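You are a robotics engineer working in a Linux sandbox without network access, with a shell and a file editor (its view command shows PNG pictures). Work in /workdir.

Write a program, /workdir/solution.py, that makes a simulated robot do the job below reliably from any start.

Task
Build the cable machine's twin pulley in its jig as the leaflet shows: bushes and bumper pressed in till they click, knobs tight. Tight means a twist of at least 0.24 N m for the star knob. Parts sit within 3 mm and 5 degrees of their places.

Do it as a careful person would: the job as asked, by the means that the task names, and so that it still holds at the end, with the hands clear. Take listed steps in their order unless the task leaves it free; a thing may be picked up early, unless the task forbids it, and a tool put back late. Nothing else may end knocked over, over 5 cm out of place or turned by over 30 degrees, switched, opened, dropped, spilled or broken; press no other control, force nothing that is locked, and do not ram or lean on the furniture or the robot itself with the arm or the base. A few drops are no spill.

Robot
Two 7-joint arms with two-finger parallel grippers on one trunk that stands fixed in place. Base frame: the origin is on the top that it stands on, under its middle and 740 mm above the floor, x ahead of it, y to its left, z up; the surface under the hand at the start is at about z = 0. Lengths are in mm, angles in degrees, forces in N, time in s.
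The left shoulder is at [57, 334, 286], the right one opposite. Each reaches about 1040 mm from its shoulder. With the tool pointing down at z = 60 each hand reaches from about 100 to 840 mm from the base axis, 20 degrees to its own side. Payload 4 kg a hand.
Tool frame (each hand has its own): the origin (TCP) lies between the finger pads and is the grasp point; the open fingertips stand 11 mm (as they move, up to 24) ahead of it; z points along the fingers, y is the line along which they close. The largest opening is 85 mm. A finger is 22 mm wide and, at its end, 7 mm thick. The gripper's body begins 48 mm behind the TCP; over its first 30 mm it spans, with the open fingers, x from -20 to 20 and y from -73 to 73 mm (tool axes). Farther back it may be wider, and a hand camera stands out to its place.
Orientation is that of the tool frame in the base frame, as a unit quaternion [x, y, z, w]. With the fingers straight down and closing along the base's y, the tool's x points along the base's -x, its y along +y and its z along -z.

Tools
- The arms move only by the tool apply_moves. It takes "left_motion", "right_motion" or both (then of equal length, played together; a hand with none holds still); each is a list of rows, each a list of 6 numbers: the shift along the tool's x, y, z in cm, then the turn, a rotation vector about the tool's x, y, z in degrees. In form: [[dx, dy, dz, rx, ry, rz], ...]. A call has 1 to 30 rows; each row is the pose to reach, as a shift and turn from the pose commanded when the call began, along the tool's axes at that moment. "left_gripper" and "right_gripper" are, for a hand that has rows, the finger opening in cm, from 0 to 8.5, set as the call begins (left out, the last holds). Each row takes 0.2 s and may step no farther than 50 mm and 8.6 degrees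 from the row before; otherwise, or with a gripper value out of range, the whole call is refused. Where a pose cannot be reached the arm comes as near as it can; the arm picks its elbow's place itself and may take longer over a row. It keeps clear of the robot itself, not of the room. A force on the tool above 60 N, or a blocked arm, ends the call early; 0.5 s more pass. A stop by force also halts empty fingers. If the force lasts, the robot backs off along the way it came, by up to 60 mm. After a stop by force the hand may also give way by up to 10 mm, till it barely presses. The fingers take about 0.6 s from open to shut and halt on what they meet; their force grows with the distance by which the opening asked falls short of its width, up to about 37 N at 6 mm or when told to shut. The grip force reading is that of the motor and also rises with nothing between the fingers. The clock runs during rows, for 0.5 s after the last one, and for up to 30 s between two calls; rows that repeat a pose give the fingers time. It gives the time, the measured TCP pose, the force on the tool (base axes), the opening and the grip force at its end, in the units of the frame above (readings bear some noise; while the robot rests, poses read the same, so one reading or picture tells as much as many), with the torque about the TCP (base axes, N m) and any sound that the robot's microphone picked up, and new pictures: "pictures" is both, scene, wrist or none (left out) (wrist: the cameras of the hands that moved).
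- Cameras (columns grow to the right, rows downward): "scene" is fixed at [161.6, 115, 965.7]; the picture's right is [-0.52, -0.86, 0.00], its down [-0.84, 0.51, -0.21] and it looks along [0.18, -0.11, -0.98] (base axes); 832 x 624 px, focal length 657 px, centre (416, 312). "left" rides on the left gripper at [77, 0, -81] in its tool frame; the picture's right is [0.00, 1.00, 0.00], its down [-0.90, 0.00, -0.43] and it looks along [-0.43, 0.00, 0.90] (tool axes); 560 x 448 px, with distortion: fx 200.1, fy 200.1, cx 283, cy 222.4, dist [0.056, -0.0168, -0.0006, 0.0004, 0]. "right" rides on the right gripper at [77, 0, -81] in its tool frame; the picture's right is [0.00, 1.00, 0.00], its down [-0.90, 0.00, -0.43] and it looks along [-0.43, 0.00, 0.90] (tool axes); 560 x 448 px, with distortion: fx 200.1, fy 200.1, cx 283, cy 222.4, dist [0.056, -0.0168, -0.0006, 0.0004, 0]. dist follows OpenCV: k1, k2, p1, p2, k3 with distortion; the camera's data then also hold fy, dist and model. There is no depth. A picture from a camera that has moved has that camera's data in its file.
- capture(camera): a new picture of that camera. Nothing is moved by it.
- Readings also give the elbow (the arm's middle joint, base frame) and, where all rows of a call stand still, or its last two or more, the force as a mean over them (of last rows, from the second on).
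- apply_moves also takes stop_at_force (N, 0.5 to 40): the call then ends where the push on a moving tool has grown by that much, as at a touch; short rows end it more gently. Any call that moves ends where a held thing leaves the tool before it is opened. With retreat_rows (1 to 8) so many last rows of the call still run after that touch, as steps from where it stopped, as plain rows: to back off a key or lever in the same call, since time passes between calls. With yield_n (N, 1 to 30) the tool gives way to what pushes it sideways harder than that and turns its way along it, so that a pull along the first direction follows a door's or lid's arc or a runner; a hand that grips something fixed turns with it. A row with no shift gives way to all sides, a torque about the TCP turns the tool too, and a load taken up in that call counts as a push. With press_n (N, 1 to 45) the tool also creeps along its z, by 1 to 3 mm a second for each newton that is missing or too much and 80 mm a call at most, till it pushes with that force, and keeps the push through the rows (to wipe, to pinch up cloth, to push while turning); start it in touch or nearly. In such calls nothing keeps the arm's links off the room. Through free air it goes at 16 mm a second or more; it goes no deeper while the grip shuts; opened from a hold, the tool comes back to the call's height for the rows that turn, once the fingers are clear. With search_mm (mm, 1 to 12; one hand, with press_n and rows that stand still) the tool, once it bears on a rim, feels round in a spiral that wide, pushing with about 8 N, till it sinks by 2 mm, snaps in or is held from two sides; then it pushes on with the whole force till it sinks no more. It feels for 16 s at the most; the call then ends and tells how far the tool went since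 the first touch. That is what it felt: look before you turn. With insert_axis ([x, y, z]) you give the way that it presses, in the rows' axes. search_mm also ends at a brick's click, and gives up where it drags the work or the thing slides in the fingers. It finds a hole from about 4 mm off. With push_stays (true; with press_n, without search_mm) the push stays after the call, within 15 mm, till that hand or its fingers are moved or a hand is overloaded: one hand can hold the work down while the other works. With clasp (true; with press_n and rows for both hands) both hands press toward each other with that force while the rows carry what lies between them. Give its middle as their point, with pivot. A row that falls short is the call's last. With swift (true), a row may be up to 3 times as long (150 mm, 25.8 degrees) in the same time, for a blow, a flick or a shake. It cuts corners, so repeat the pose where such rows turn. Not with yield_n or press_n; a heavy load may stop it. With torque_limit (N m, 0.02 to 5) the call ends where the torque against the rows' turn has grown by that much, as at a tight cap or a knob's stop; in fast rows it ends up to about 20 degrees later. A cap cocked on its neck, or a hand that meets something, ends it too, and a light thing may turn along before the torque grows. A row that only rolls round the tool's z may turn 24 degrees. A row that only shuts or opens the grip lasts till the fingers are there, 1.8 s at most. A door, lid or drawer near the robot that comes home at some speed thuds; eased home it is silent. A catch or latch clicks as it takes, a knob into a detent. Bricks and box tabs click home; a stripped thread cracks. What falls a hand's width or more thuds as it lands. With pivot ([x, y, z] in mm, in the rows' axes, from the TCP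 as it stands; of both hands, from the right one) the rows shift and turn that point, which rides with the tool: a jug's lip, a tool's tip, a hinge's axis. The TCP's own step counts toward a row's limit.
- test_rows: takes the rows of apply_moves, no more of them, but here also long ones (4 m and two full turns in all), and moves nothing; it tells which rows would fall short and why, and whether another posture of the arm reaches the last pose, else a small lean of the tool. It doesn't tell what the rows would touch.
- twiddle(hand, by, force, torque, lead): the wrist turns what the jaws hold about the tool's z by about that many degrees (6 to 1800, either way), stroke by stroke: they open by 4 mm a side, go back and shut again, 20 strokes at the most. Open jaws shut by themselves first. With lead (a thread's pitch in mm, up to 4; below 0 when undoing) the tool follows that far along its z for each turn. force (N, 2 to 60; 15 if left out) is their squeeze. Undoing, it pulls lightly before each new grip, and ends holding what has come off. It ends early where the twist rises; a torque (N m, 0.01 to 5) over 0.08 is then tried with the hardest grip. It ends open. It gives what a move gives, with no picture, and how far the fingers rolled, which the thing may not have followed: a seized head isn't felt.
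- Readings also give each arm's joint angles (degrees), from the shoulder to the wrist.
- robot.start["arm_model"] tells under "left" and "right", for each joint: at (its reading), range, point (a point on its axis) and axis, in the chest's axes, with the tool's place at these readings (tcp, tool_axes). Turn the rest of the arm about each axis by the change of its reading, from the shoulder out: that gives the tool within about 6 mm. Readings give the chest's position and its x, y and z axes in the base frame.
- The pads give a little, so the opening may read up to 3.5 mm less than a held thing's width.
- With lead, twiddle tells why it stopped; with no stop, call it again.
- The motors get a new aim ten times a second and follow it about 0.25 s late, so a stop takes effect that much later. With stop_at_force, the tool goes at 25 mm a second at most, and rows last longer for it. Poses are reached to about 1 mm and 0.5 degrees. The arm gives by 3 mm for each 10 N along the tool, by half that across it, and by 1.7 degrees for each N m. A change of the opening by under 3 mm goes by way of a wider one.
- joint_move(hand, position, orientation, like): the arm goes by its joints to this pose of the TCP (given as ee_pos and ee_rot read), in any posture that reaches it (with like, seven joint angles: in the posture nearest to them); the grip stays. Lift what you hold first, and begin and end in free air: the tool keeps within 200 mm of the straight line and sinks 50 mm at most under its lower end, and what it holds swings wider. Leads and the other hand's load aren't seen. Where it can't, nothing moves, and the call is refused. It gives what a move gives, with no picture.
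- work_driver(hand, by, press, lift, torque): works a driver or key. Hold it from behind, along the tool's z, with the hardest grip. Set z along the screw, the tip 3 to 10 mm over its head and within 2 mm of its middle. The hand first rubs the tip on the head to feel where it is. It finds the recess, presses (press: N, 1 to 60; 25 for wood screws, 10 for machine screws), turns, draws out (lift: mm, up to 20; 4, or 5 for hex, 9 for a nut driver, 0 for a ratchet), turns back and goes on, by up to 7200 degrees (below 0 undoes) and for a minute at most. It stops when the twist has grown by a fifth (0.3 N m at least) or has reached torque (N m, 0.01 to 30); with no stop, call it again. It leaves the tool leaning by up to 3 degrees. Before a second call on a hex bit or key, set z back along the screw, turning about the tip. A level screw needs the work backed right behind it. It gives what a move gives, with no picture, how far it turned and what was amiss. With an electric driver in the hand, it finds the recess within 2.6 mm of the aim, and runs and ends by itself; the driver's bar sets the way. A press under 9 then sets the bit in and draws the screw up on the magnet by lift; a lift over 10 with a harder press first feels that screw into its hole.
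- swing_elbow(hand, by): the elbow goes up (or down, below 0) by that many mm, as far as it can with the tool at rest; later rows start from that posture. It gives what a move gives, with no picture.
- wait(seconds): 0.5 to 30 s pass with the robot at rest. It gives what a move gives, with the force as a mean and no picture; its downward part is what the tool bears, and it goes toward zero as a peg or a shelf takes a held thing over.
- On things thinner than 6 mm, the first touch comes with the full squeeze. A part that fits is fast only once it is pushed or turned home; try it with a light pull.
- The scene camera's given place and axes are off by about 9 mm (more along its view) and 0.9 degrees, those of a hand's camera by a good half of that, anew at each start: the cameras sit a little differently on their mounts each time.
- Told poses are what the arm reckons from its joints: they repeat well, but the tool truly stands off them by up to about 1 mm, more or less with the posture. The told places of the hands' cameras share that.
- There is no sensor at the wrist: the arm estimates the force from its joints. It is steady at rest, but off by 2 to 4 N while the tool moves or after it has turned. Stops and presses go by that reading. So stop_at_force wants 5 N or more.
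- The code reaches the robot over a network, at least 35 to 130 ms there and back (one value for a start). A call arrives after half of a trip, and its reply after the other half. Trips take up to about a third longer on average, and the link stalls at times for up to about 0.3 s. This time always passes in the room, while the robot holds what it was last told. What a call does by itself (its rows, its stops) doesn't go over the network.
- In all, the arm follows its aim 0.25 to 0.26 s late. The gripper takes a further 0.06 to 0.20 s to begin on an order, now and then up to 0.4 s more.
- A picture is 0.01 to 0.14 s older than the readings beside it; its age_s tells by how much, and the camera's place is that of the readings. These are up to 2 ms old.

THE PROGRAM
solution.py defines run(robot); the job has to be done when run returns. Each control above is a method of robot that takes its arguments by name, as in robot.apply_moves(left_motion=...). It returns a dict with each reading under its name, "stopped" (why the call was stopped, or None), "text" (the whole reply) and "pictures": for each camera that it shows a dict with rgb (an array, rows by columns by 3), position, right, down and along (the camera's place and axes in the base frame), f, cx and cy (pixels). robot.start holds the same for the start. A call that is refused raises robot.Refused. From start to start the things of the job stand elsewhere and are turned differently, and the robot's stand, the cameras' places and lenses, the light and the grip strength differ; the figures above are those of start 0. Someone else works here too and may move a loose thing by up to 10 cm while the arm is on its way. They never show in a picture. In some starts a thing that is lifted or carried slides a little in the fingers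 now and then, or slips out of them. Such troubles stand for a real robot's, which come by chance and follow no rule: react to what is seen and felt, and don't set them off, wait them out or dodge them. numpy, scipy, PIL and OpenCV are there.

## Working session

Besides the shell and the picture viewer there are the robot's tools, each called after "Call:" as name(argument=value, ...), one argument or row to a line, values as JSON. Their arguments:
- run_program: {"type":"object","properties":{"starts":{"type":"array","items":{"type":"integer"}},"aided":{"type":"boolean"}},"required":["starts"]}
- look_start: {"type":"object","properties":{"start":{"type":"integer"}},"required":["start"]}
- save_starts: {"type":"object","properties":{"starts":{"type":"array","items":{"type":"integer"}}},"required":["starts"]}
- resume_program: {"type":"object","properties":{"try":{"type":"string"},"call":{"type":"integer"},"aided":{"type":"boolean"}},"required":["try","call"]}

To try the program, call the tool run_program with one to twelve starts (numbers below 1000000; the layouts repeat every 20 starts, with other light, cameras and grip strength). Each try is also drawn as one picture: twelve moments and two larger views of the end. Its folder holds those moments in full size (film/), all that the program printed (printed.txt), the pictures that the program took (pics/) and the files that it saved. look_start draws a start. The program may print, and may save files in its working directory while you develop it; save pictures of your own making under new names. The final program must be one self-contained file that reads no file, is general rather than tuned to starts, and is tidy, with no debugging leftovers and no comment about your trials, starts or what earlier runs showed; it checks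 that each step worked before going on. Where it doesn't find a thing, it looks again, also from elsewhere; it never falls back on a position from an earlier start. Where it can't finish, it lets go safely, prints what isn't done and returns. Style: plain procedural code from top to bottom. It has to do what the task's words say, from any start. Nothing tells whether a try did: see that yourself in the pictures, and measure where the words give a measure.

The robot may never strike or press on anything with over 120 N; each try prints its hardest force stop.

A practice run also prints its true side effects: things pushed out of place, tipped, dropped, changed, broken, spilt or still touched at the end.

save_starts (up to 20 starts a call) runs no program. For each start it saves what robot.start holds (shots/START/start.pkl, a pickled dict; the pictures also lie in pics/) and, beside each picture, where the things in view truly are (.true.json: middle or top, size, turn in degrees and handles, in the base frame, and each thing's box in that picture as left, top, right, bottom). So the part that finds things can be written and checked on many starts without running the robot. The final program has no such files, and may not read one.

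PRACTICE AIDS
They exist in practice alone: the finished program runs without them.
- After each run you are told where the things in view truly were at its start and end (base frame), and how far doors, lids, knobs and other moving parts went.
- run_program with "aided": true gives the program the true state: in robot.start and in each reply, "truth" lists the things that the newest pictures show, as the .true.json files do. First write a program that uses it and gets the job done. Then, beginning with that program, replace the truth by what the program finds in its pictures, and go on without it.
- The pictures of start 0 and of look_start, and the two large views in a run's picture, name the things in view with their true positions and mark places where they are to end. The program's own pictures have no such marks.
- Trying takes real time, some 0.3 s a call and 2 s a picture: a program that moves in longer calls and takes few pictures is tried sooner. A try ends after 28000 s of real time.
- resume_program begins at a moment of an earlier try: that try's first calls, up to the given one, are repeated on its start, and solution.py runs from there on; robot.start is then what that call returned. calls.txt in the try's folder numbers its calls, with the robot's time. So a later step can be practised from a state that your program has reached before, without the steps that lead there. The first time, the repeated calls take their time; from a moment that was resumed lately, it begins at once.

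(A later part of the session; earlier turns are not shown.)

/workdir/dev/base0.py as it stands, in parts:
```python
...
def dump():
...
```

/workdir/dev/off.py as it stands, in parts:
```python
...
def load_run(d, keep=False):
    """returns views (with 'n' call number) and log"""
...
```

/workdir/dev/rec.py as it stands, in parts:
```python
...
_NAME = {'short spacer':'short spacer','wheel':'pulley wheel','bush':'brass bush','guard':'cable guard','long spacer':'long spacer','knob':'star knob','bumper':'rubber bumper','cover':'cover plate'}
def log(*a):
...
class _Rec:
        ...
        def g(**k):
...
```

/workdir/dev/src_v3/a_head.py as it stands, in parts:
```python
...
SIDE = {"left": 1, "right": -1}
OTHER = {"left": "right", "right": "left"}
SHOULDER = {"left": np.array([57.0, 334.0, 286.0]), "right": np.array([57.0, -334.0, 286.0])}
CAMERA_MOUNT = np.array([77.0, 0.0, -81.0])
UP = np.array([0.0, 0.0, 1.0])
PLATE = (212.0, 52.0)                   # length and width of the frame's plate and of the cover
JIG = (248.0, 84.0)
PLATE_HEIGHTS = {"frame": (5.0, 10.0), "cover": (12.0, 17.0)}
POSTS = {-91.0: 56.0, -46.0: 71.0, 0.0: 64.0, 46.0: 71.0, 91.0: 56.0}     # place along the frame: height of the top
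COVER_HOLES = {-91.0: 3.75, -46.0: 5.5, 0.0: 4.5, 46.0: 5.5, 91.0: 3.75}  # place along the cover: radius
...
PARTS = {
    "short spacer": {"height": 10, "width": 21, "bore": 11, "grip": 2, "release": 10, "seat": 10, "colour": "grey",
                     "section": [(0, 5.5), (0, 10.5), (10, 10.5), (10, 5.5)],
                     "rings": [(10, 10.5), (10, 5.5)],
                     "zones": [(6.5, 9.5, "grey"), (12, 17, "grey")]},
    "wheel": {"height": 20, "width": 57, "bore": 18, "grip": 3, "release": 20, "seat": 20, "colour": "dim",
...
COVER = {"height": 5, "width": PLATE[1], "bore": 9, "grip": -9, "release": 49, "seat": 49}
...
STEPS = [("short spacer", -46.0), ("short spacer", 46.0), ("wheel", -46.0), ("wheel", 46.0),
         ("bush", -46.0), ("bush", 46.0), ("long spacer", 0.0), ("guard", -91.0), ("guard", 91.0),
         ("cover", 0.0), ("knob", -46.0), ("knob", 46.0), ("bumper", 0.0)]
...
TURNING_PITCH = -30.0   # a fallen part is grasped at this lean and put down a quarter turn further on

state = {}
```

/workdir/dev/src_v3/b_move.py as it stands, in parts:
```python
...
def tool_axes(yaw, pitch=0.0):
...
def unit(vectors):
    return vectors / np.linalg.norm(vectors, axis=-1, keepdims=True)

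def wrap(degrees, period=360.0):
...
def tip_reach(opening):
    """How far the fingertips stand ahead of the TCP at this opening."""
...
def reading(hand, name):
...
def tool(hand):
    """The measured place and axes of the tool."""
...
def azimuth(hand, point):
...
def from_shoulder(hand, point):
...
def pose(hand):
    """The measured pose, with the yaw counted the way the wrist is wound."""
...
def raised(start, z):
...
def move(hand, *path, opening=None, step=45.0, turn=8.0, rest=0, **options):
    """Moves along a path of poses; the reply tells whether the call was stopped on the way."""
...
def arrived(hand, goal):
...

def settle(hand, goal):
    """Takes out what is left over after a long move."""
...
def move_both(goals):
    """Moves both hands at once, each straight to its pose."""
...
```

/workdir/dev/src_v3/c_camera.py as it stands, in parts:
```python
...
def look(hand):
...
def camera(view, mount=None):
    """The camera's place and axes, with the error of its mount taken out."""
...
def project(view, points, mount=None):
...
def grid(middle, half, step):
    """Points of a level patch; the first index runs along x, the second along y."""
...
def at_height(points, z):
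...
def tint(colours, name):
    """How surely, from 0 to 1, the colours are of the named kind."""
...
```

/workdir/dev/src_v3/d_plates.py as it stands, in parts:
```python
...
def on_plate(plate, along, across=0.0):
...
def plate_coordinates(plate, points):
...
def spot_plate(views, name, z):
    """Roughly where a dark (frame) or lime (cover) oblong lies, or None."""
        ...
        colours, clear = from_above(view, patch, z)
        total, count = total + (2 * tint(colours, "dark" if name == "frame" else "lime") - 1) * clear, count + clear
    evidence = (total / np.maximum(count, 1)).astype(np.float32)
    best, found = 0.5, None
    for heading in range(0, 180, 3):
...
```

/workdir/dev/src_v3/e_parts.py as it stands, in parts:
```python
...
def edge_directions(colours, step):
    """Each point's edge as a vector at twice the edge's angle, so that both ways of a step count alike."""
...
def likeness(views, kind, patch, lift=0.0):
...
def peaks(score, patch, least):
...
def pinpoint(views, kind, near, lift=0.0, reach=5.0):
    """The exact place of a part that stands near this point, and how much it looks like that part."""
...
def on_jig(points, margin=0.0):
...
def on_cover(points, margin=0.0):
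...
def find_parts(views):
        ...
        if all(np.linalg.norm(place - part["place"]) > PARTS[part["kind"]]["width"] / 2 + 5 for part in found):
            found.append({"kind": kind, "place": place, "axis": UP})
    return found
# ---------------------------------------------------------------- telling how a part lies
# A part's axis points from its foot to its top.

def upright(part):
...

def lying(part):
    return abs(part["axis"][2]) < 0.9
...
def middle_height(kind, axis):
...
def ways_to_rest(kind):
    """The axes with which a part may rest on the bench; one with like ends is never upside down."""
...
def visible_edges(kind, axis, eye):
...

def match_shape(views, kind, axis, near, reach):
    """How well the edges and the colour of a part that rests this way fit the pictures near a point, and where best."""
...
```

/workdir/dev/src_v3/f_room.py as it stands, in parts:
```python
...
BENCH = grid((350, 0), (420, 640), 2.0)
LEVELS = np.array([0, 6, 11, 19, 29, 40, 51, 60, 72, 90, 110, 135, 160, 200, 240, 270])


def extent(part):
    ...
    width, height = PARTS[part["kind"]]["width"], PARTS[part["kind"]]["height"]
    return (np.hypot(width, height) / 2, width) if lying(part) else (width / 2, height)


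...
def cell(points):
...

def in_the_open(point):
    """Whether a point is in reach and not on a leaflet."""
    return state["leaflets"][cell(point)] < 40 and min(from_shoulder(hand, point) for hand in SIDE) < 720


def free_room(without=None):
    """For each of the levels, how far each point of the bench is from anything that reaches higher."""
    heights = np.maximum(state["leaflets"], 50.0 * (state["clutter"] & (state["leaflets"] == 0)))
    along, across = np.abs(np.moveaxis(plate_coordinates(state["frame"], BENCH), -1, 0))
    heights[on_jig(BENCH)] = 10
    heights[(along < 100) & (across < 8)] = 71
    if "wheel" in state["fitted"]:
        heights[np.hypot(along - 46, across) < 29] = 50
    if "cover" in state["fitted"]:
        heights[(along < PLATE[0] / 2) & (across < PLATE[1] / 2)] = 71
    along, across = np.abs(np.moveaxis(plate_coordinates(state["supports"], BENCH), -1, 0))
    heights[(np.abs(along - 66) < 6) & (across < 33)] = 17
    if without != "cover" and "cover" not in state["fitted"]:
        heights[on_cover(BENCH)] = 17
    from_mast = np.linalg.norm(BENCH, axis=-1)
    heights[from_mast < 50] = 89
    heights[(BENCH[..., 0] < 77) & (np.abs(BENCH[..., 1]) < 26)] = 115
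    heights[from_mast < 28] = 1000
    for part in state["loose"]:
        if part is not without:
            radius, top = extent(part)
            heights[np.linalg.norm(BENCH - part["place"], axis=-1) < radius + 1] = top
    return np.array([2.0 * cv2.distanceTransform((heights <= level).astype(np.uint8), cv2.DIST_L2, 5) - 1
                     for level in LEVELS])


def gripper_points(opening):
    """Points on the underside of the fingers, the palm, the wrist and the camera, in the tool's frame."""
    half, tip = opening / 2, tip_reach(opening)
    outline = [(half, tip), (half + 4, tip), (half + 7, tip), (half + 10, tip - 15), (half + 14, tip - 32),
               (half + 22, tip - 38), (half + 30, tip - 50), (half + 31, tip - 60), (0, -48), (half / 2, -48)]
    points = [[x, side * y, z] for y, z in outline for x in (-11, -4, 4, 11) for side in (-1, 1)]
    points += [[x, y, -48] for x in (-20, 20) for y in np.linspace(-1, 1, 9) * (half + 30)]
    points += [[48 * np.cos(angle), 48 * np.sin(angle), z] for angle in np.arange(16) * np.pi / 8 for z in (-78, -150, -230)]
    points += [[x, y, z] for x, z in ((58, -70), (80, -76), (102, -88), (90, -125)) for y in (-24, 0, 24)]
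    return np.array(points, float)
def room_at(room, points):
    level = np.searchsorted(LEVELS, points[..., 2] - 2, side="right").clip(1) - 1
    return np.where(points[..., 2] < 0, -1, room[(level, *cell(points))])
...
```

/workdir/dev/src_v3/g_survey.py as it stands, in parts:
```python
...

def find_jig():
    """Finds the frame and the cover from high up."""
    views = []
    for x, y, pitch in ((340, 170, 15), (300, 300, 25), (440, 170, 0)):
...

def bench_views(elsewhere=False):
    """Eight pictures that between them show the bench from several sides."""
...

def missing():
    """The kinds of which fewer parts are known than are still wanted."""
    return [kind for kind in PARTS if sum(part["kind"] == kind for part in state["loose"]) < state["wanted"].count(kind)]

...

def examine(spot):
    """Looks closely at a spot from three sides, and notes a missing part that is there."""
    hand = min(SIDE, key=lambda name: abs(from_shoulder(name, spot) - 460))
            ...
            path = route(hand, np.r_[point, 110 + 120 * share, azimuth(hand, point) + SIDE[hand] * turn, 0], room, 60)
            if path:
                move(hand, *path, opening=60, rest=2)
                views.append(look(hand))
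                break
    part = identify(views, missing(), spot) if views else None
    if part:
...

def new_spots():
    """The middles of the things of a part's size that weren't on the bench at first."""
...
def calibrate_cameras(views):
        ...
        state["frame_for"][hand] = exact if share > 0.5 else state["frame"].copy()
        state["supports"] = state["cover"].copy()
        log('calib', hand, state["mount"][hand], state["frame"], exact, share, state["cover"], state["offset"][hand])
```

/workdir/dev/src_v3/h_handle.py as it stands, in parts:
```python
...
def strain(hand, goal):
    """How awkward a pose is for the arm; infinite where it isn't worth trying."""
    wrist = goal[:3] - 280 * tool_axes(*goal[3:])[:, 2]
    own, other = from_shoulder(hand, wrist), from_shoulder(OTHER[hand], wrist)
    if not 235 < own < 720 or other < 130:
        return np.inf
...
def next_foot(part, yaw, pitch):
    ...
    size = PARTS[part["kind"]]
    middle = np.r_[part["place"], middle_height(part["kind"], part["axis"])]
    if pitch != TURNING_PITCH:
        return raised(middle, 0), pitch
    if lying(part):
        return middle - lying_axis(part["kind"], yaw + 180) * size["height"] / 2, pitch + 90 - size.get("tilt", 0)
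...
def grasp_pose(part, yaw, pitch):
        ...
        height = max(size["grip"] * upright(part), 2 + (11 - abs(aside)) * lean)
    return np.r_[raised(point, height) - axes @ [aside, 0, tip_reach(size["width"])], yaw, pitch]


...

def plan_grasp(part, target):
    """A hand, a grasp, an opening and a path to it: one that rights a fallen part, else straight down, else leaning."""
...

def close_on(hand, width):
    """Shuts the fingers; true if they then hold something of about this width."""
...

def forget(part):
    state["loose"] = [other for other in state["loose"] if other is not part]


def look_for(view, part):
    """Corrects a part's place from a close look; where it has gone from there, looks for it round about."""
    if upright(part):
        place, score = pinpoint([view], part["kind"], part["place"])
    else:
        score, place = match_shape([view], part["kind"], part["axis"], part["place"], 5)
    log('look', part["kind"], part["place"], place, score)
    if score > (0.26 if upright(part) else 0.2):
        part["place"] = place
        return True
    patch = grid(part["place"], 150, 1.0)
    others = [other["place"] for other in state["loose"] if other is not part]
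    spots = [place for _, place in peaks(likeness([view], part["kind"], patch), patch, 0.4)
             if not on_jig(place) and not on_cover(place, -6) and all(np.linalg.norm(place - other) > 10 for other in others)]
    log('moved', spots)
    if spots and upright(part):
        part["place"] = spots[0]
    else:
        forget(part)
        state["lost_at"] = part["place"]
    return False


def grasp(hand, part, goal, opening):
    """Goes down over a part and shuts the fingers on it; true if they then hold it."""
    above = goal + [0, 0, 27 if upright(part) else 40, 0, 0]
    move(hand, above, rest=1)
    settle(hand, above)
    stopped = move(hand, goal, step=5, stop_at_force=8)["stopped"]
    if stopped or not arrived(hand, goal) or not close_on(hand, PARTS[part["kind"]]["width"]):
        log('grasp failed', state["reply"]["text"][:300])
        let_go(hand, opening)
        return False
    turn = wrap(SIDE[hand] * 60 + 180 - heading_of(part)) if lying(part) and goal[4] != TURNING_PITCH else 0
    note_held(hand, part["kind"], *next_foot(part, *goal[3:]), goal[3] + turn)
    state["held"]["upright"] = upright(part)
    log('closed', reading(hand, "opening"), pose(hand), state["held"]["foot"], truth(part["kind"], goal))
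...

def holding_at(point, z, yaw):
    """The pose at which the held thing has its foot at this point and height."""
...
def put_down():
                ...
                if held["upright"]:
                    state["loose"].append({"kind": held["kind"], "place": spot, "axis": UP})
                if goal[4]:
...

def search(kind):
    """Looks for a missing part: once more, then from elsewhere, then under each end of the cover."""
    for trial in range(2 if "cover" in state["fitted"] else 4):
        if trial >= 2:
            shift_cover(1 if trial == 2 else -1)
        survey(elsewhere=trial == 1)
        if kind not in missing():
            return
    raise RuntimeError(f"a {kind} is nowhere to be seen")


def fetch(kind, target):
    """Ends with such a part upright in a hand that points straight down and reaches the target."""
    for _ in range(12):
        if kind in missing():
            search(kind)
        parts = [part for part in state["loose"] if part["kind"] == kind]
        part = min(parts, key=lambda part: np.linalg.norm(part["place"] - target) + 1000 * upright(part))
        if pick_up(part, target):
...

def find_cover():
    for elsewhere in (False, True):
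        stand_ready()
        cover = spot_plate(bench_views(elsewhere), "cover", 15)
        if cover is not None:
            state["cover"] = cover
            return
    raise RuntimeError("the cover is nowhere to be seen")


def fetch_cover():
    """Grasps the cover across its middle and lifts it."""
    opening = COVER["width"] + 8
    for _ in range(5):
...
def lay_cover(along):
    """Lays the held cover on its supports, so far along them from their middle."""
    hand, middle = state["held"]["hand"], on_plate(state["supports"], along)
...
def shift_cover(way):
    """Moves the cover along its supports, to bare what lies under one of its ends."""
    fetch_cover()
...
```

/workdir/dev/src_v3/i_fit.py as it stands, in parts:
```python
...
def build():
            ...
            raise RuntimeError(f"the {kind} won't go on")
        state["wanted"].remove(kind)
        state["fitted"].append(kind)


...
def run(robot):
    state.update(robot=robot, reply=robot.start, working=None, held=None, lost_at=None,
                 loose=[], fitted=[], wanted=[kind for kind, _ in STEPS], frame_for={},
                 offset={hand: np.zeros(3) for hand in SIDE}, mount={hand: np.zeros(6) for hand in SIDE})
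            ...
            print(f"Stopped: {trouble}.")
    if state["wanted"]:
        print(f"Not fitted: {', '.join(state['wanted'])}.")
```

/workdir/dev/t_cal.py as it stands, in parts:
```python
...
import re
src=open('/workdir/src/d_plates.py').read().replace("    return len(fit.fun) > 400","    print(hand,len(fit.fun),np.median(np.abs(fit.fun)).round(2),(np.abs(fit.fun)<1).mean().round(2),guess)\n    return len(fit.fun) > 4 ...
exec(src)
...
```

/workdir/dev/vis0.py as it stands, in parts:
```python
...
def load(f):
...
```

View /workdir/v/m.png

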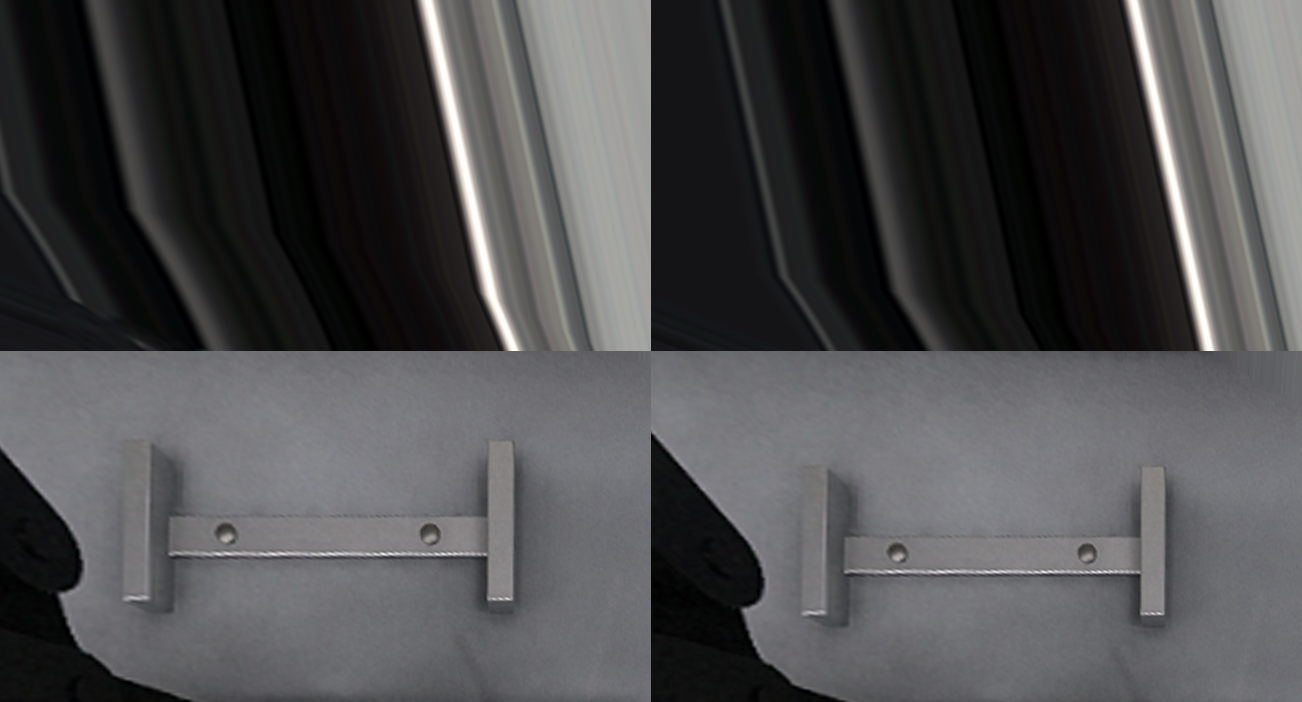

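```bash
cd /workdir; python3 - <<'E'
import re
def sub(path, old, new, count=1):
    s=open(path).read()
    assert s.count(old)>=1, (path, old)
    if count==1: assert s.count(old)==1, (path, old, s.count(old))
    open(path,'w').write(s.replace(old,new))

# ---- head
sub('src/a_head.py', '''JIG = (248.0, 84.0)
''', '''JIG = (248.0, 84.0)
WALL = 380.0                            # how far the bench runs on behind the frame
''')
sub('src/a_head.py', '''state = {}
''', '''state = {}


def wanted():
    """The kinds of the parts that are still to be fitted, in their order."""
    return [kind for kind, _ in STEPS[state["done"]:]]
''')

# ---- plates
sub('src/d_plates.py', '''        total, count = total + (2 * tint(colours, "dark" if name == "frame" else "lime") - 1) * clear, count + clear
''', '''        alike = np.clip((0.85 - colours.max(-1)) / 0.25, -1, 1) if name == "frame" else 2 * tint(colours, "lime") - 1
        total, count = total + alike * clear, count + clear
''')
sub('src/d_plates.py', 'best, found = 0.5, None', 'best, found = 0.55, None')

# ---- parts
sub('src/e_parts.py', '''found.append({"kind": kind, "place": place, "axis": UP})''', '''found.append({"kind": kind, "place": place, "floor": 0, "axis": UP})''')
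sub('src/e_parts.py', '''# A part's axis points from its foot to its top.
''', '''# A part's axis points from its foot to its top; its floor is the height of what it rests on.
''')
sub('src/e_parts.py', '''def lying(part):''', '''def stands_on_bench(part):
    return upright(part) and part["floor"] == 0


def lying(part):''')
s=open('src/e_parts.py').read()
s=s[:s.index('def match_shape')]+'''def match_shape(views, part, places):
    """The part at that one of some nearby places where its edges and colour fit the pictures best, with that score."""
    kind, axis = part["kind"], part["axis"]
    middles = at_height(places, part["floor"] + middle_height(kind, axis))
    middle = middles.mean(0)
    edges, colour, count = 0.0, 0.0, 0
    for view in views:
        if "edges" not in view:
            view["edges"] = edge_directions(view["image"], 1.0).astype(np.float32)
        if kind not in view:
            view[kind] = tint(view["image"], PARTS[kind]["colour"]).astype(np.float32)
        points, ways = visible_edges(kind, axis, unit(camera(view)[0] - middle))
        outline, ahead, inside = project(view, middle + [points, points + 0.1 * ways, 0.75 * points]).astype(np.float32)
        shifts = (project(view, middles) - project(view, middle)).astype(np.float32)[:, None]
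        right, down = unit(ahead - outline).T
        seen = cv2.remap(view["edges"], outline + shifts, None, cv2.INTER_LINEAR)
        clear = cv2.remap(view["clear"], outline + shifts, None, cv2.INTER_NEAREST)
        edges = edges + (seen[..., 0] * clear) @ (right ** 2 - down ** 2) - (seen[..., 1] * clear) @ (2 * right * down)
        colour = colour + (cv2.remap(view[kind], inside + shifts, None, cv2.INTER_LINEAR) * clear).sum(1)
        count = count + clear.sum(1)
    count = np.maximum(count, 50)
    score = edges / count * np.minimum(colour / count / 0.4, 1)
    return dict(part, place=places[score.argmax()], score=float(score.max()))


def match_near(views, part, reach):
    return match_shape(views, part, grid(part["place"], reach, 1.0).reshape(-1, 2))
'''
open('src/e_parts.py','w').write(s)

# ---- room
sub('src/f_room.py', '''LEVELS = np.array([0, 6, 11, 19, 29, 40, 51, 60, 72, 90, 110, 135, 160, 200, 240, 270])
''', '''LEVELS = np.array([0, 5, 10, 17, 21, 28, 40, 50, 54, 64, 72, 90, 115, 135, 160, 200, 240, 270])
FLOORS = (0, 5, 10, 17, 20, 40, 54)     # the heights of the faces on which a fallen part may come to rest
''')
sub('src/f_room.py', '''    return (np.hypot(width, height) / 2, width) if lying(part) else (width / 2, height)
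''', '''    return (np.hypot(width, height) / 2, part["floor"] + width) if lying(part) else (width / 2, part["floor"] + height)
''')
s=open('src/f_room.py').read()
s=s[:s.index('def in_the_open')]+'''def in_the_open(point):
    """Whether a point is in reach, not on a leaflet and not by the wall."""
    return (state["leaflets"][cell(point)] < 40 and point[0] < state["frame"][0] + WALL - 130
            and min(from_shoulder(hand, point) for hand in SIDE) < 720)


def work_heights(without=None):
    """The heights of the jig with all that is in it, of the cover and its stand, and of the loose parts."""
    ahead, across = np.moveaxis(plate_coordinates(state["frame"], BENCH), -1, 0)
    along, across = np.abs(ahead), np.abs(across)
    plate = (along < PLATE[0] / 2) & (across < PLATE[1] / 2)
    lugs = ((np.abs(along - 81) < 15) & (across < 35)) | ((along < 116) & (across < 20))
    shapes = [(on_jig(BENCH), 5), (plate | lugs, 10)]
    shapes += [(np.hypot(ahead - place, across) < 5.5, top) for place, top in POSTS.items()]
    for kind, place in STEPS[:state["done"]]:
        size = PARTS.get(kind, COVER)
        inside = plate if kind == "cover" else np.hypot(ahead - place, across) < size["width"] / 2 + 0.5
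        shapes.append((inside, size["seat"] + size["height"]))
    along, across = np.abs(np.moveaxis(plate_coordinates(state["stand"], BENCH), -1, 0))
    shapes += [((along < 68) & (across < 9), 5), ((np.abs(along - 68) < 7) & (across < 33), 12)]
    if without != "cover" and "cover" in wanted():
        shapes.append((on_cover(BENCH), 17))
    shapes += [(np.linalg.norm(BENCH - part["place"], axis=-1) < extent(part)[0] + 1, extent(part)[1])
               for part in state["loose"] if part is not without]
    return np.max([inside * top for inside, top in shapes], 0)


def room_round(blocked):
    """How far each point of the bench is from what is blocked, for each of the levels."""
    return np.array([2.0 * cv2.distanceTransform((~points).astype(np.uint8), cv2.DIST_L2, 5) - 1 for points in blocked])


def free_room(without=None):
    """The room round the work, the leaflets, the other things, the wall and the mast with its jutting block."""
    from_mast = np.linalg.norm(BENCH, axis=-1)
    heights = np.max([work_heights(without), state["leaflets"], 50 * (state["clutter"] & (state["leaflets"] == 0)),
                      89 * (from_mast < 50), 1000 * ((from_mast < 28) | (BENCH[..., 0] > state["frame"][0] + WALL))], 0)
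    block = (BENCH[..., 0] < 77) & (np.abs(BENCH[..., 1]) < 26)
    return room_round([(heights > level) | (block & (72 <= level < 115)) for level in LEVELS])


'''+s[s.index('def gripper_points'):]
s=s.replace('points[..., 2] - 2, side="right")','points[..., 2] - 1.5, side="right")')
open('src/f_room.py','w').write(s)

# ---- survey
s=open('src/g_survey.py').read()
s=s[:s.index('def find_jig')]+'''def find_frame():
    """Finds the frame from high up."""
    views = []
    for x, y, pitch in ((340, 170, 15), (300, 300, 25), (440, 170, 0)):
        move_both({hand: np.array([x, SIDE[hand] * y, 365, SIDE[hand] * 35, pitch]) for hand in SIDE})
        for hand in SIDE:
            views.append(look(hand))
            state["offset"][hand] += views[-1]["tool_place"] - tool(hand)[0]
        state["frame"] = spot_plate(views, "frame", 10)
        if state["frame"] is not None:
            return
    raise RuntimeError("the frame is not to be seen")


'''+s[s.index('def bench_views'):]
s=s.replace('''def missing():''','''def find_cover():
    """Finds the cover in pictures of the whole bench, and gives these."""
    for elsewhere in (False, True):
        stand_ready()
        views = bench_views(elsewhere)
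        cover = spot_plate(views, "cover", 15)
        if cover is not None:
            state["cover"] = cover
            return views
    raise RuntimeError("the cover is nowhere to be seen")


def missing():''')
s=s.replace('state["wanted"].count(kind)','wanted().count(kind)')
s=s[:s.index('def examine')]+'''def close_views(spot):
    """Pictures of a spot from three sides, as far as the arm gets there."""
    hand = min(SIDE, key=lambda name: abs(from_shoulder(name, spot) - 460) - 60 * (name == state["working"]))
    easy = SHOULDER[hand][:2] + [370, -SIDE[hand] * 220]
    use(hand)
    room, views = free_room(), []
    for turn in sorted((70, 160, 250), reverse=SIDE[hand] * (pose(hand)[3] - azimuth(hand, spot)) > 160):
        for share in (0, 0.25, 0.5):
            point = spot + share * (easy - spot)
            path = route(hand, np.r_[point, 110 + 120 * share, azimuth(hand, point) + SIDE[hand] * turn, 0], room, 60)
            if path and not travel(hand, *path, opening=60, rest=2):
                return views
            if path:
                views.append(look(hand))
                break
    return views


def matches_round(views, spot, reach):
    """How each missing kind fits the pictures round a spot, in each way and on each floor that it may rest there."""
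    heights = work_heights()
    room, matches = room_round([heights > level for level in LEVELS]), []
    for tile in grid(spot, reach, 24.0).reshape(-1, 2):
        places = grid(tile, 12, 1.5).reshape(-1, 2)
        for floor in FLOORS:
            free, unborne = (room_at(room, at_height(places, floor + rise)) for rise in (7, -1))
            for kind in missing():
                for axis in ways_to_rest(kind):
                    part = {"kind": kind, "floor": floor, "axis": axis}
                    radius = min(PARTS[kind]["width"], PARTS[kind]["height"] if lying(part) else np.inf) / 2
                    possible = (free > radius - 3) & (unborne < radius / 2)
                    if possible.any():
                        matches.append(match_shape(views, part, places[possible]))
    return [match_near(views, part, 3) for part in sorted(matches, key=lambda part: -part["score"])[:8]]


def examine(spots, reach=0):
    """Looks closely at these spots, and notes the missing part that shows best; in vain grasps count against a place."""
    matches = []
    for spot in spots:
        views = close_views(spot)
        log('CLOSE', len(views), spot, reach, state["done"])
        matches += matches_round(views, spot, reach) if views else []
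    for part in matches:
        part["score"] *= 0.85 ** sum(np.linalg.norm(goal[:2] - part["place"]) < 12 for _, goal in state["failed"])
    log('identify', [(round(m["score"], 2), m["kind"], m["place"], m["floor"], m["axis"]) for m in sorted(matches, key=lambda m: -m["score"])[:3]])
    matches = [part for part in matches if part["score"] > (0.27 if lying(part) else 0.36)]
    state["loose"] += sorted(matches, key=lambda part: part["score"])[-1:]


'''+s[s.index('def new_spots'):]
s=s.replace('examine(spot)\n','examine([spot])\n').replace('state["supports"]','state["stand"]')
open('src/g_survey.py','w').write(s)

sub('src/b_move.py','''def settle(hand, goal):''','''def travel(hand, *path, **options):
    """Moves through free air; an arm that is held up on the way is given a new posture before its next task."""
    move(hand, *path, **options)
    if not arrived(hand, path[-1]):
        log('NOT ARRIVED', pose(hand), path[-1])
        state["working"] = None
    return arrived(hand, path[-1])


def settle(hand, goal):''')

# ---- handle
p='src/h_handle.py'
sub(p,'''    wrist = goal[:3] - 280 * tool_axes(*goal[3:])[:, 2]
    own, other = from_shoulder(hand, wrist), from_shoulder(OTHER[hand], wrist)
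''','''    wrist, eye = goal[:3] + [[0, 0, -280], CAMERA_MOUNT] @ tool_axes(*goal[3:]).T
    own, other = from_shoulder(hand, wrist), min(from_shoulder(OTHER[hand], point) for point in (wrist, eye))
''')
sub(p,'''    middle = np.r_[part["place"], middle_height(part["kind"], part["axis"])]
    if pitch != TURNING_PITCH:
        return raised(middle, 0), pitch
''','''    middle = np.r_[part["place"], part["floor"] + middle_height(part["kind"], part["axis"])]
    if pitch != TURNING_PITCH:
        return raised(middle, part["floor"]), pitch
''')
sub(p,'''    return np.r_[raised(point, height) - axes @ [aside, 0, tip_reach(size["width"])], yaw, pitch]
''','''    return np.r_[raised(point, part["floor"] + height) - axes @ [aside, 0, tip_reach(size["width"])], yaw, pitch]


def backed_off(goal, rise):
    """The pose so much higher on the way out of a grasp: straight up, or slanting back where the tool leans far."""
    way = UP - (goal[4] > 35) * tool_axes(*goal[3:])[:, 2]
    return goal + np.r_[way * rise / way[2], 0, 0]
''')
s=open(p).read()
s=s[:s.index('def plan_grasp')]+'''def grasp_options(hand, part, room, pitches, rise):
    """The grasps at these leans that have room, with their openings, the best first."""
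    width, options = PARTS[part["kind"]]["width"], []
    for goal in [grasp_pose(part, yaw, pitch) + [0, 0, rise, 0, 0] for pitch in pitches for yaw in grasp_yaws(hand, part, pitch)]:
        for opening in (width + 16, width + 8):
            gap = clearance(room, [backed_off(goal, z) for z in (0, 30, 70)], opening)
            if gap > 2 and strain(hand, goal) < np.inf:
                seen = in_sight(room, backed_off(goal, 70), np.r_[part["place"], extent(part)[1]])
                options.append((min(gap, 14) + opening / 3 + 20 * seen - strain(hand, goal), goal, opening))
    return [option[1:] for option in sorted(options, key=lambda option: -option[0])]


def plan_grasp(part, target):
    """A hand, a grasp, an opening and a path to it: one that rights a fallen part, else straight down,
    else leaning, else higher up on the part."""
    room, tried = free_room(part), list(state["failed"])
    hands = dict.fromkeys(hands_for(part["place"], target) + hands_for(part["place"]) + list(SIDE))
    choices = [([0], 0), ([15, -15, 28, -25], 0), ([0], 5), ([42, 55], 0), ([65], 0), ([15, -15, 28, -25], 5)]
    for pitches, rise in [([TURNING_PITCH], 0)] * (part["floor"] == 0 and not upright(part)) + choices:
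        for hand in hands:
            limit = len(tried) + 4
            for goal, opening in grasp_options(hand, part, room, pitches, rise):
                if len(tried) < limit and all(name != hand or np.abs(goal - other).max() > 12 for name, other in tried):
                    tried.append((hand, goal))
                    use(hand)
                    path = route(hand, backed_off(goal, 150 - goal[2]), room, opening, goal)
                    if path:
                        return hand, goal, opening, path
    return None


'''+s[s.index('def close_on'):]
s=s[:s.index('def forget')]+'''def forget(part):
    state["loose"] = [other for other in state["loose"] if other is not part]
    state["lost_at"] = part["place"]


def look_for(view, part):
    """Corrects a part's place from a close look; where it has gone from there, looks for it round about."""
    match = match_near([view], part, 5)
    place, score = pinpoint([view], part["kind"], part["place"]) if stands_on_bench(part) else (match["place"], match["score"])
    log('look', part["kind"], part["place"], place, score, match["score"])
    if score > (0.26 if stands_on_bench(part) else 0.2):
        part["place"] = place
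        return True
    patch = grid(part["place"], 150, 1.0)
    others = [other["place"] for other in state["loose"] if other is not part]
    spots = [place for _, place in peaks(likeness([view], part["kind"], patch), patch, 0.4)
             if not on_jig(place) and not on_cover(place, -6) and all(np.linalg.norm(place - other) > 10 for other in others)]
    log('moved', spots)
    if spots and stands_on_bench(part):
        part["place"] = spots[0]
    else:
        forget(part)
    return False


def grasp(hand, part, goal, opening):
    """Goes down over a part, shuts the fingers on it and lifts; true if they then hold it."""
    above = backed_off(goal, 27 if upright(part) else 40)
    move(hand, above, rest=1)
    settle(hand, above)
    stopped = move(hand, goal, step=5, stop_at_force=8)["stopped"]
    if not stopped and arrived(hand, goal) and close_on(hand, PARTS[part["kind"]]["width"]):
        turn = wrap(SIDE[hand] * 60 + 180 - heading_of(part)) if lying(part) and goal[4] != TURNING_PITCH else 0
        note_held(hand, part["kind"], *next_foot(part, *goal[3:]), goal[3] + turn)
        state["held"]["upright"] = stands_on_bench(part)
        log('closed', reading(hand, "opening"), pose(hand), state["held"]["foot"], truth(part["kind"], goal))
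        forget(part)
    else:
        log('grasp failed', pose(hand) - goal, reading(hand, "opening"), stopped)
        move(hand, pose(hand), opening=opening, rest=1)
    move(hand, backed_off(pose(hand), 90), step=25)
    return still_held()


def pick_up(part, target):
    """Grasps and lifts a part; true if it is then in the hand."""
    plan = plan_grasp(part, target)
    if plan is None and "cover" in wanted() and on_cover(part["place"], 15):
        shift_cover(-np.sign(plate_coordinates(state["stand"], part["place"])[0]))
        plan = plan_grasp(part, target)
    if plan is None:
        raise RuntimeError(f"no way to reach the {part['kind']}")
    hand, goal, opening, path = plan
    way_back, planned_at = [*path[::-1], pose(hand)], part["place"]
    log('plan', hand, goal, opening, len(path))
    if not travel(hand, *path, backed_off(goal, 70), opening=opening, rest=2):
        state["failed"].append((hand, goal))
        return False
    if look_for(look(hand), part):
        if grasp(hand, part, goal + np.r_[part["place"] - planned_at, 0, 0, 0], opening):
            return True
        part["misses"] = part.get("misses", 0) + 1
        if part["misses"] > 1:
            state["failed"].append((hand, goal))
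            forget(part)
    if goal[4]:
        move(hand, *way_back)
    return False


'''+s[s.index('def holding_at'):]
s=s.replace('''"place": spot, "axis": UP})''','''"place": spot, "floor": 0, "axis": UP})''').replace('examine(spot)\n','examine([spot])\n')
s=s[:s.index('def search')]+'''def search(kind):
    """Looks for a missing part: on the bench, on the jig and the cover, from elsewhere, under each end of the cover."""
    for trial in range(5 if "cover" in wanted() else 3):
        if trial >= 3:
            shift_cover(1 if trial == 3 else -1)
        if trial != 1:
            survey(elsewhere=trial == 2)
        elif state["lost_at"] is not None:
            examine([on_plate(state[plate], along) for plate in ("frame", "cover") for along in (-85, 0, 85)], 48)
        if kind not in missing():
            return
    raise RuntimeError(f"a {kind} is nowhere to be seen")


'''+s[s.index('def fetch('):]
s=s.replace('1000 * upright(part)','1000 * stands_on_bench(part)')
s=s[:s.index('def find_cover')]+s[s.index('def fetch_cover'):]
s=s.replace('state["supports"]','state["stand"]').replace('on its supports, so far along them from their middle','on its stand, so far along it from its middle').replace('along its supports','along its stand')
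open(p,'w').write(s)

# ---- fit
p='src/i_fit.py'
sub(p,'''    if path:
        move(hand, *path, step=35, rest=1)
    if not path or not arrived(hand, path[-1]):
        if still_held():
''','''    if not path or not travel(hand, *path, step=35, rest=1):
        if still_held():
''')
sub(p,'''    find_jig()
    views = bench_views()
''','''    find_frame()
    views = find_cover()
''')
sub(p,'''        state["wanted"].remove(kind)
        state["fitted"].append(kind)
''','''        state["done"] += 1
''')
sub(p,'''loose=[], fitted=[], wanted=[kind for kind, _ in STEPS], frame_for={},''','''done=0, loose=[], failed=[], frame_for={},''')
sub(p,'''    if state["wanted"]:
        print(f"Not fitted: {', '.join(state['wanted'])}.")''','''    if wanted():
        print(f"Not fitted: {', '.join(wanted())}.")''')
E
grep -n 'supports\|"wanted"\|"fitted"\|find_jig\|identify(' src/*.py; ./build.sh
```

```text
(no output)
```

```bash
cd /workdir; cat > dev/ed.py <<'E'
def sub(path, old, new, count=1):
    path='/workdir/src/'+path
    s=open(path).read()
    assert s.count(old)>=1, (path, old)
    if count==1: assert s.count(old)==1, (path, old, s.count(old))
    open(path,'w').write(s.replace(old,new))
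def swap(path, first, following, new):
    """replaces from 'first' up to 'following' (None: the end)"""
    path='/workdir/src/'+path
    s=open(path).read()
    a=s.index(first); b=s.index(following,a+1) if following else len(s)
    open(path,'w').write(s[:a]+new+s[b:])
E
python3 - <<'E'
exec(open('/workdir/dev/ed.py').read())
sub('b_move.py','return vectors / np.linalg.norm(vectors, axis=-1, keepdims=True)','return vectors / (np.linalg.norm(vectors, axis=-1, keepdims=True) + 1e-12)')
sub('g_survey.py','''    for turn in sorted((70, 160, 250), reverse=SIDE[hand] * (pose(hand)[3] - azimuth(hand, spot)) > 160):
''','''    for turn in (70, 160, 250) if SIDE[hand] * (pose(hand)[3] - azimuth(hand, spot)) < 160 else (250, 160, 70):
''')
sub('h_handle.py','''if other is not part]
    state["lost_at"] = part["place"]
''','''if other is not part]
''')
sub('h_handle.py','''    else:
        forget(part)
    return False
''','''    else:
        forget(part)
        state["lost_at"] = part["place"]
    return False
''')
sub('h_handle.py','''            forget(part)
    if goal[4]:''','''            forget(part)
            state["lost_at"] = part["place"]
    if goal[4]:''')
E
cat > dev/exp_jig.py <<'E'

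# ---- experiment: drops over the jig
def which_start(robot):
    for n in range(20):
        s = _pk.load(open('/workdir/shots/%d/start.pkl' % n, 'rb'))
        if np.allclose(s['left_ee_pos'], robot.start['left_ee_pos'], atol=0.5) and np.allclose(s['right_ee_pos'], robot.start['right_ee_pos'], atol=0.5): return n
    return 0
_fit = fit; _examine = examine; _E = {}
def examine(spots, reach=0):
    kinds = missing(); n = len(state['loose'])
    _examine(spots, reach)
    for kind in kinds: log('  TRUE', kind, [(t['centre'], t['foot_top_z'], t['tilt'], t['yaw']) for t in _TRUTH if t['name'] == _NAME[kind]], 'FOUND' if len(state['loose']) > n else '')
    _pk.dump({k: v for k, v in state.items() if k not in ('robot', 'reply', 'held')}, open('state_%d.pkl' % (len(_LOG) - 1), 'wb'))
def fit(kind, along):
    if not _E:
        n = which_start(state['robot']); _E['rng'] = np.random.default_rng(n + SEED)
        _E['drops'] = sorted(_E['rng'].choice([0, 1, 2, 3, 4, 5, 6, 7, 8, 10, 11, 12], 4, replace=False)); log('DROPS', n, _E['drops'])
    if state['done'] not in _E['drops']:
        done = _fit(kind, along)
        if done and not _E['drops']: raise RuntimeError('experiment over')
        return done
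    _E['drops'].remove(state['done']); rng = _E['rng']; hand = state['held']['hand']; w = PARTS[kind]['width']
    point = on_plate(state['frame' if rng.random() < 0.85 else 'cover'], rng.uniform(-100, 100), rng.uniform(-30, 30))
    goal = holding_at(point, 92, working_yaw(hand, state['frame']))
    path = route(hand, goal, free_room(), w)
    if not path: return _fit(kind, along)
    move(hand, *path, step=35, rest=1)
    move(hand, pose(hand), opening=w + 10, rest=3); move(hand, pose(hand), opening=0, rest=2); still_held(); look(hand)
    log('DROP', kind, point, truth(kind, point))
    return False
E
(cat src/*.py dev/rec.py dev/exp_jig.py; echo "SEED = 0") > solution.py && python3 -m py_compile solution.py
cat > dev/t27.py <<'E'
exec(open('/workdir/dev/off.py').read())
import time
d='runs/018_start27'
S=pickle.load(open(d+'/state.pkl','rb')); 
views,L=load_run(d); state.update(S); state.update(done=len(S['fitted']),stand=S['supports'],failed=[])
for p in state['loose']: p['floor']=0
part=[p for p in state['loose'] if p['kind']=='guard'][0]; print(part)
t=time.time(); room=free_room(part); print(time.time()-t)
for hand in SIDE:
  for pitches in ([0],[15,-15,28,-25],[42,55],[65]):
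    o=grasp_options(hand,part,room,pitches,0)
    print(hand,pitches,len(o),[(g.round().tolist(),op,round(float(clearance(room,[backed_off(g,150-g[2])],op))),round(float(clearance(room,[g],op)))) for g,op in o[:2]])
state['loose']=[]; state['done']=0
t=time.time(); state['loose']=[dict(kind=k,place=np.array([0,600.]),floor=0,axis=UP) for k in wanted() if k not in('cover','bush')]
m=matches_round(views[10:13],state['frame'][:2],48); print(time.time()-t, [(round(x['score'],2),x['floor']) for x in m])
E
python3 dev/t27.py
```

```text
{'kind': 'guard', 'place': array([ 88.5 , -10.78]), 'axis': array([0., 0., 1.]), 'floor': 0}
0.26106691360473633
left [0] 0 []
left [15, -15, 28, -25] 0 []
left [42, 55] 56 [([101.0, -11.0, 42.0, 1.0, 42.0], 31.5, 91, 15), ([101.0, -12.0, 42.0, -7.0, 42.0], 31.5, 92, 17)]
left [65] 28 [([107.0, -5.0, 36.0, 17.0, 65.0], 31.5, 123, 15), ([108.0, -8.0, 36.0, 9.0, 65.0], 31.5, 125, 17)]
right [0] 0 []
right [15, -15, 28, -25] 0 []
right [42, 55] 53 [([100.0, -14.0, 42.0, -18.0, 42.0], 31.5, 89, 15), ([100.0, -13.0, 42.0, -10.0, 42.0], 31.5, 91, 18)]
right [65] 28 [([106.0, -19.0, 36.0, -26.0, 65.0], 31.5, 121, 17), ([107.0, -17.0, 36.0, -18.0, 65.0], 31.5, 125, 21)]
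16.918853759765625 [(0.01, 5), (0.01, 5), (0.01, 5), (0.01, 5), (0.01, 5), (0.01, 10), (0.01, 5), (0.01, 5)]/workdir/src/f_room.py:82: RuntimeWarning: overflow encountered in multiply
  return np.array([2.0 * cv2.distanceTransform((~points).astype(np.uint8), cv2.DIST_L2, 5) - 1 for points in blocked])
```

```bash
cd /workdir; python3 - <<'E'
exec(open('/workdir/dev/ed.py').read())
sub('f_room.py','''    return np.array([2.0 * cv2.distanceTransform((~points).astype(np.uint8), cv2.DIST_L2, 5) - 1 for points in blocked])''','''    return 2 * np.minimum([cv2.distanceTransform((~points).astype(np.uint8), cv2.DIST_L2, 5) for points in blocked], 500) - 1''')
E
(cat src/*.py dev/rec.py dev/exp_jig.py; echo "SEED = 0") > solution.py && python3 -m py_compile solution.py; python3 dev/t27.py | tail -1
```

```text
19.05845546722412 [(0.01, 5), (0.01, 5), (0.01, 5), (0.01, 5), (0.01, 5), (0.01, 10), (0.01, 5), (0.01, 5)]
```

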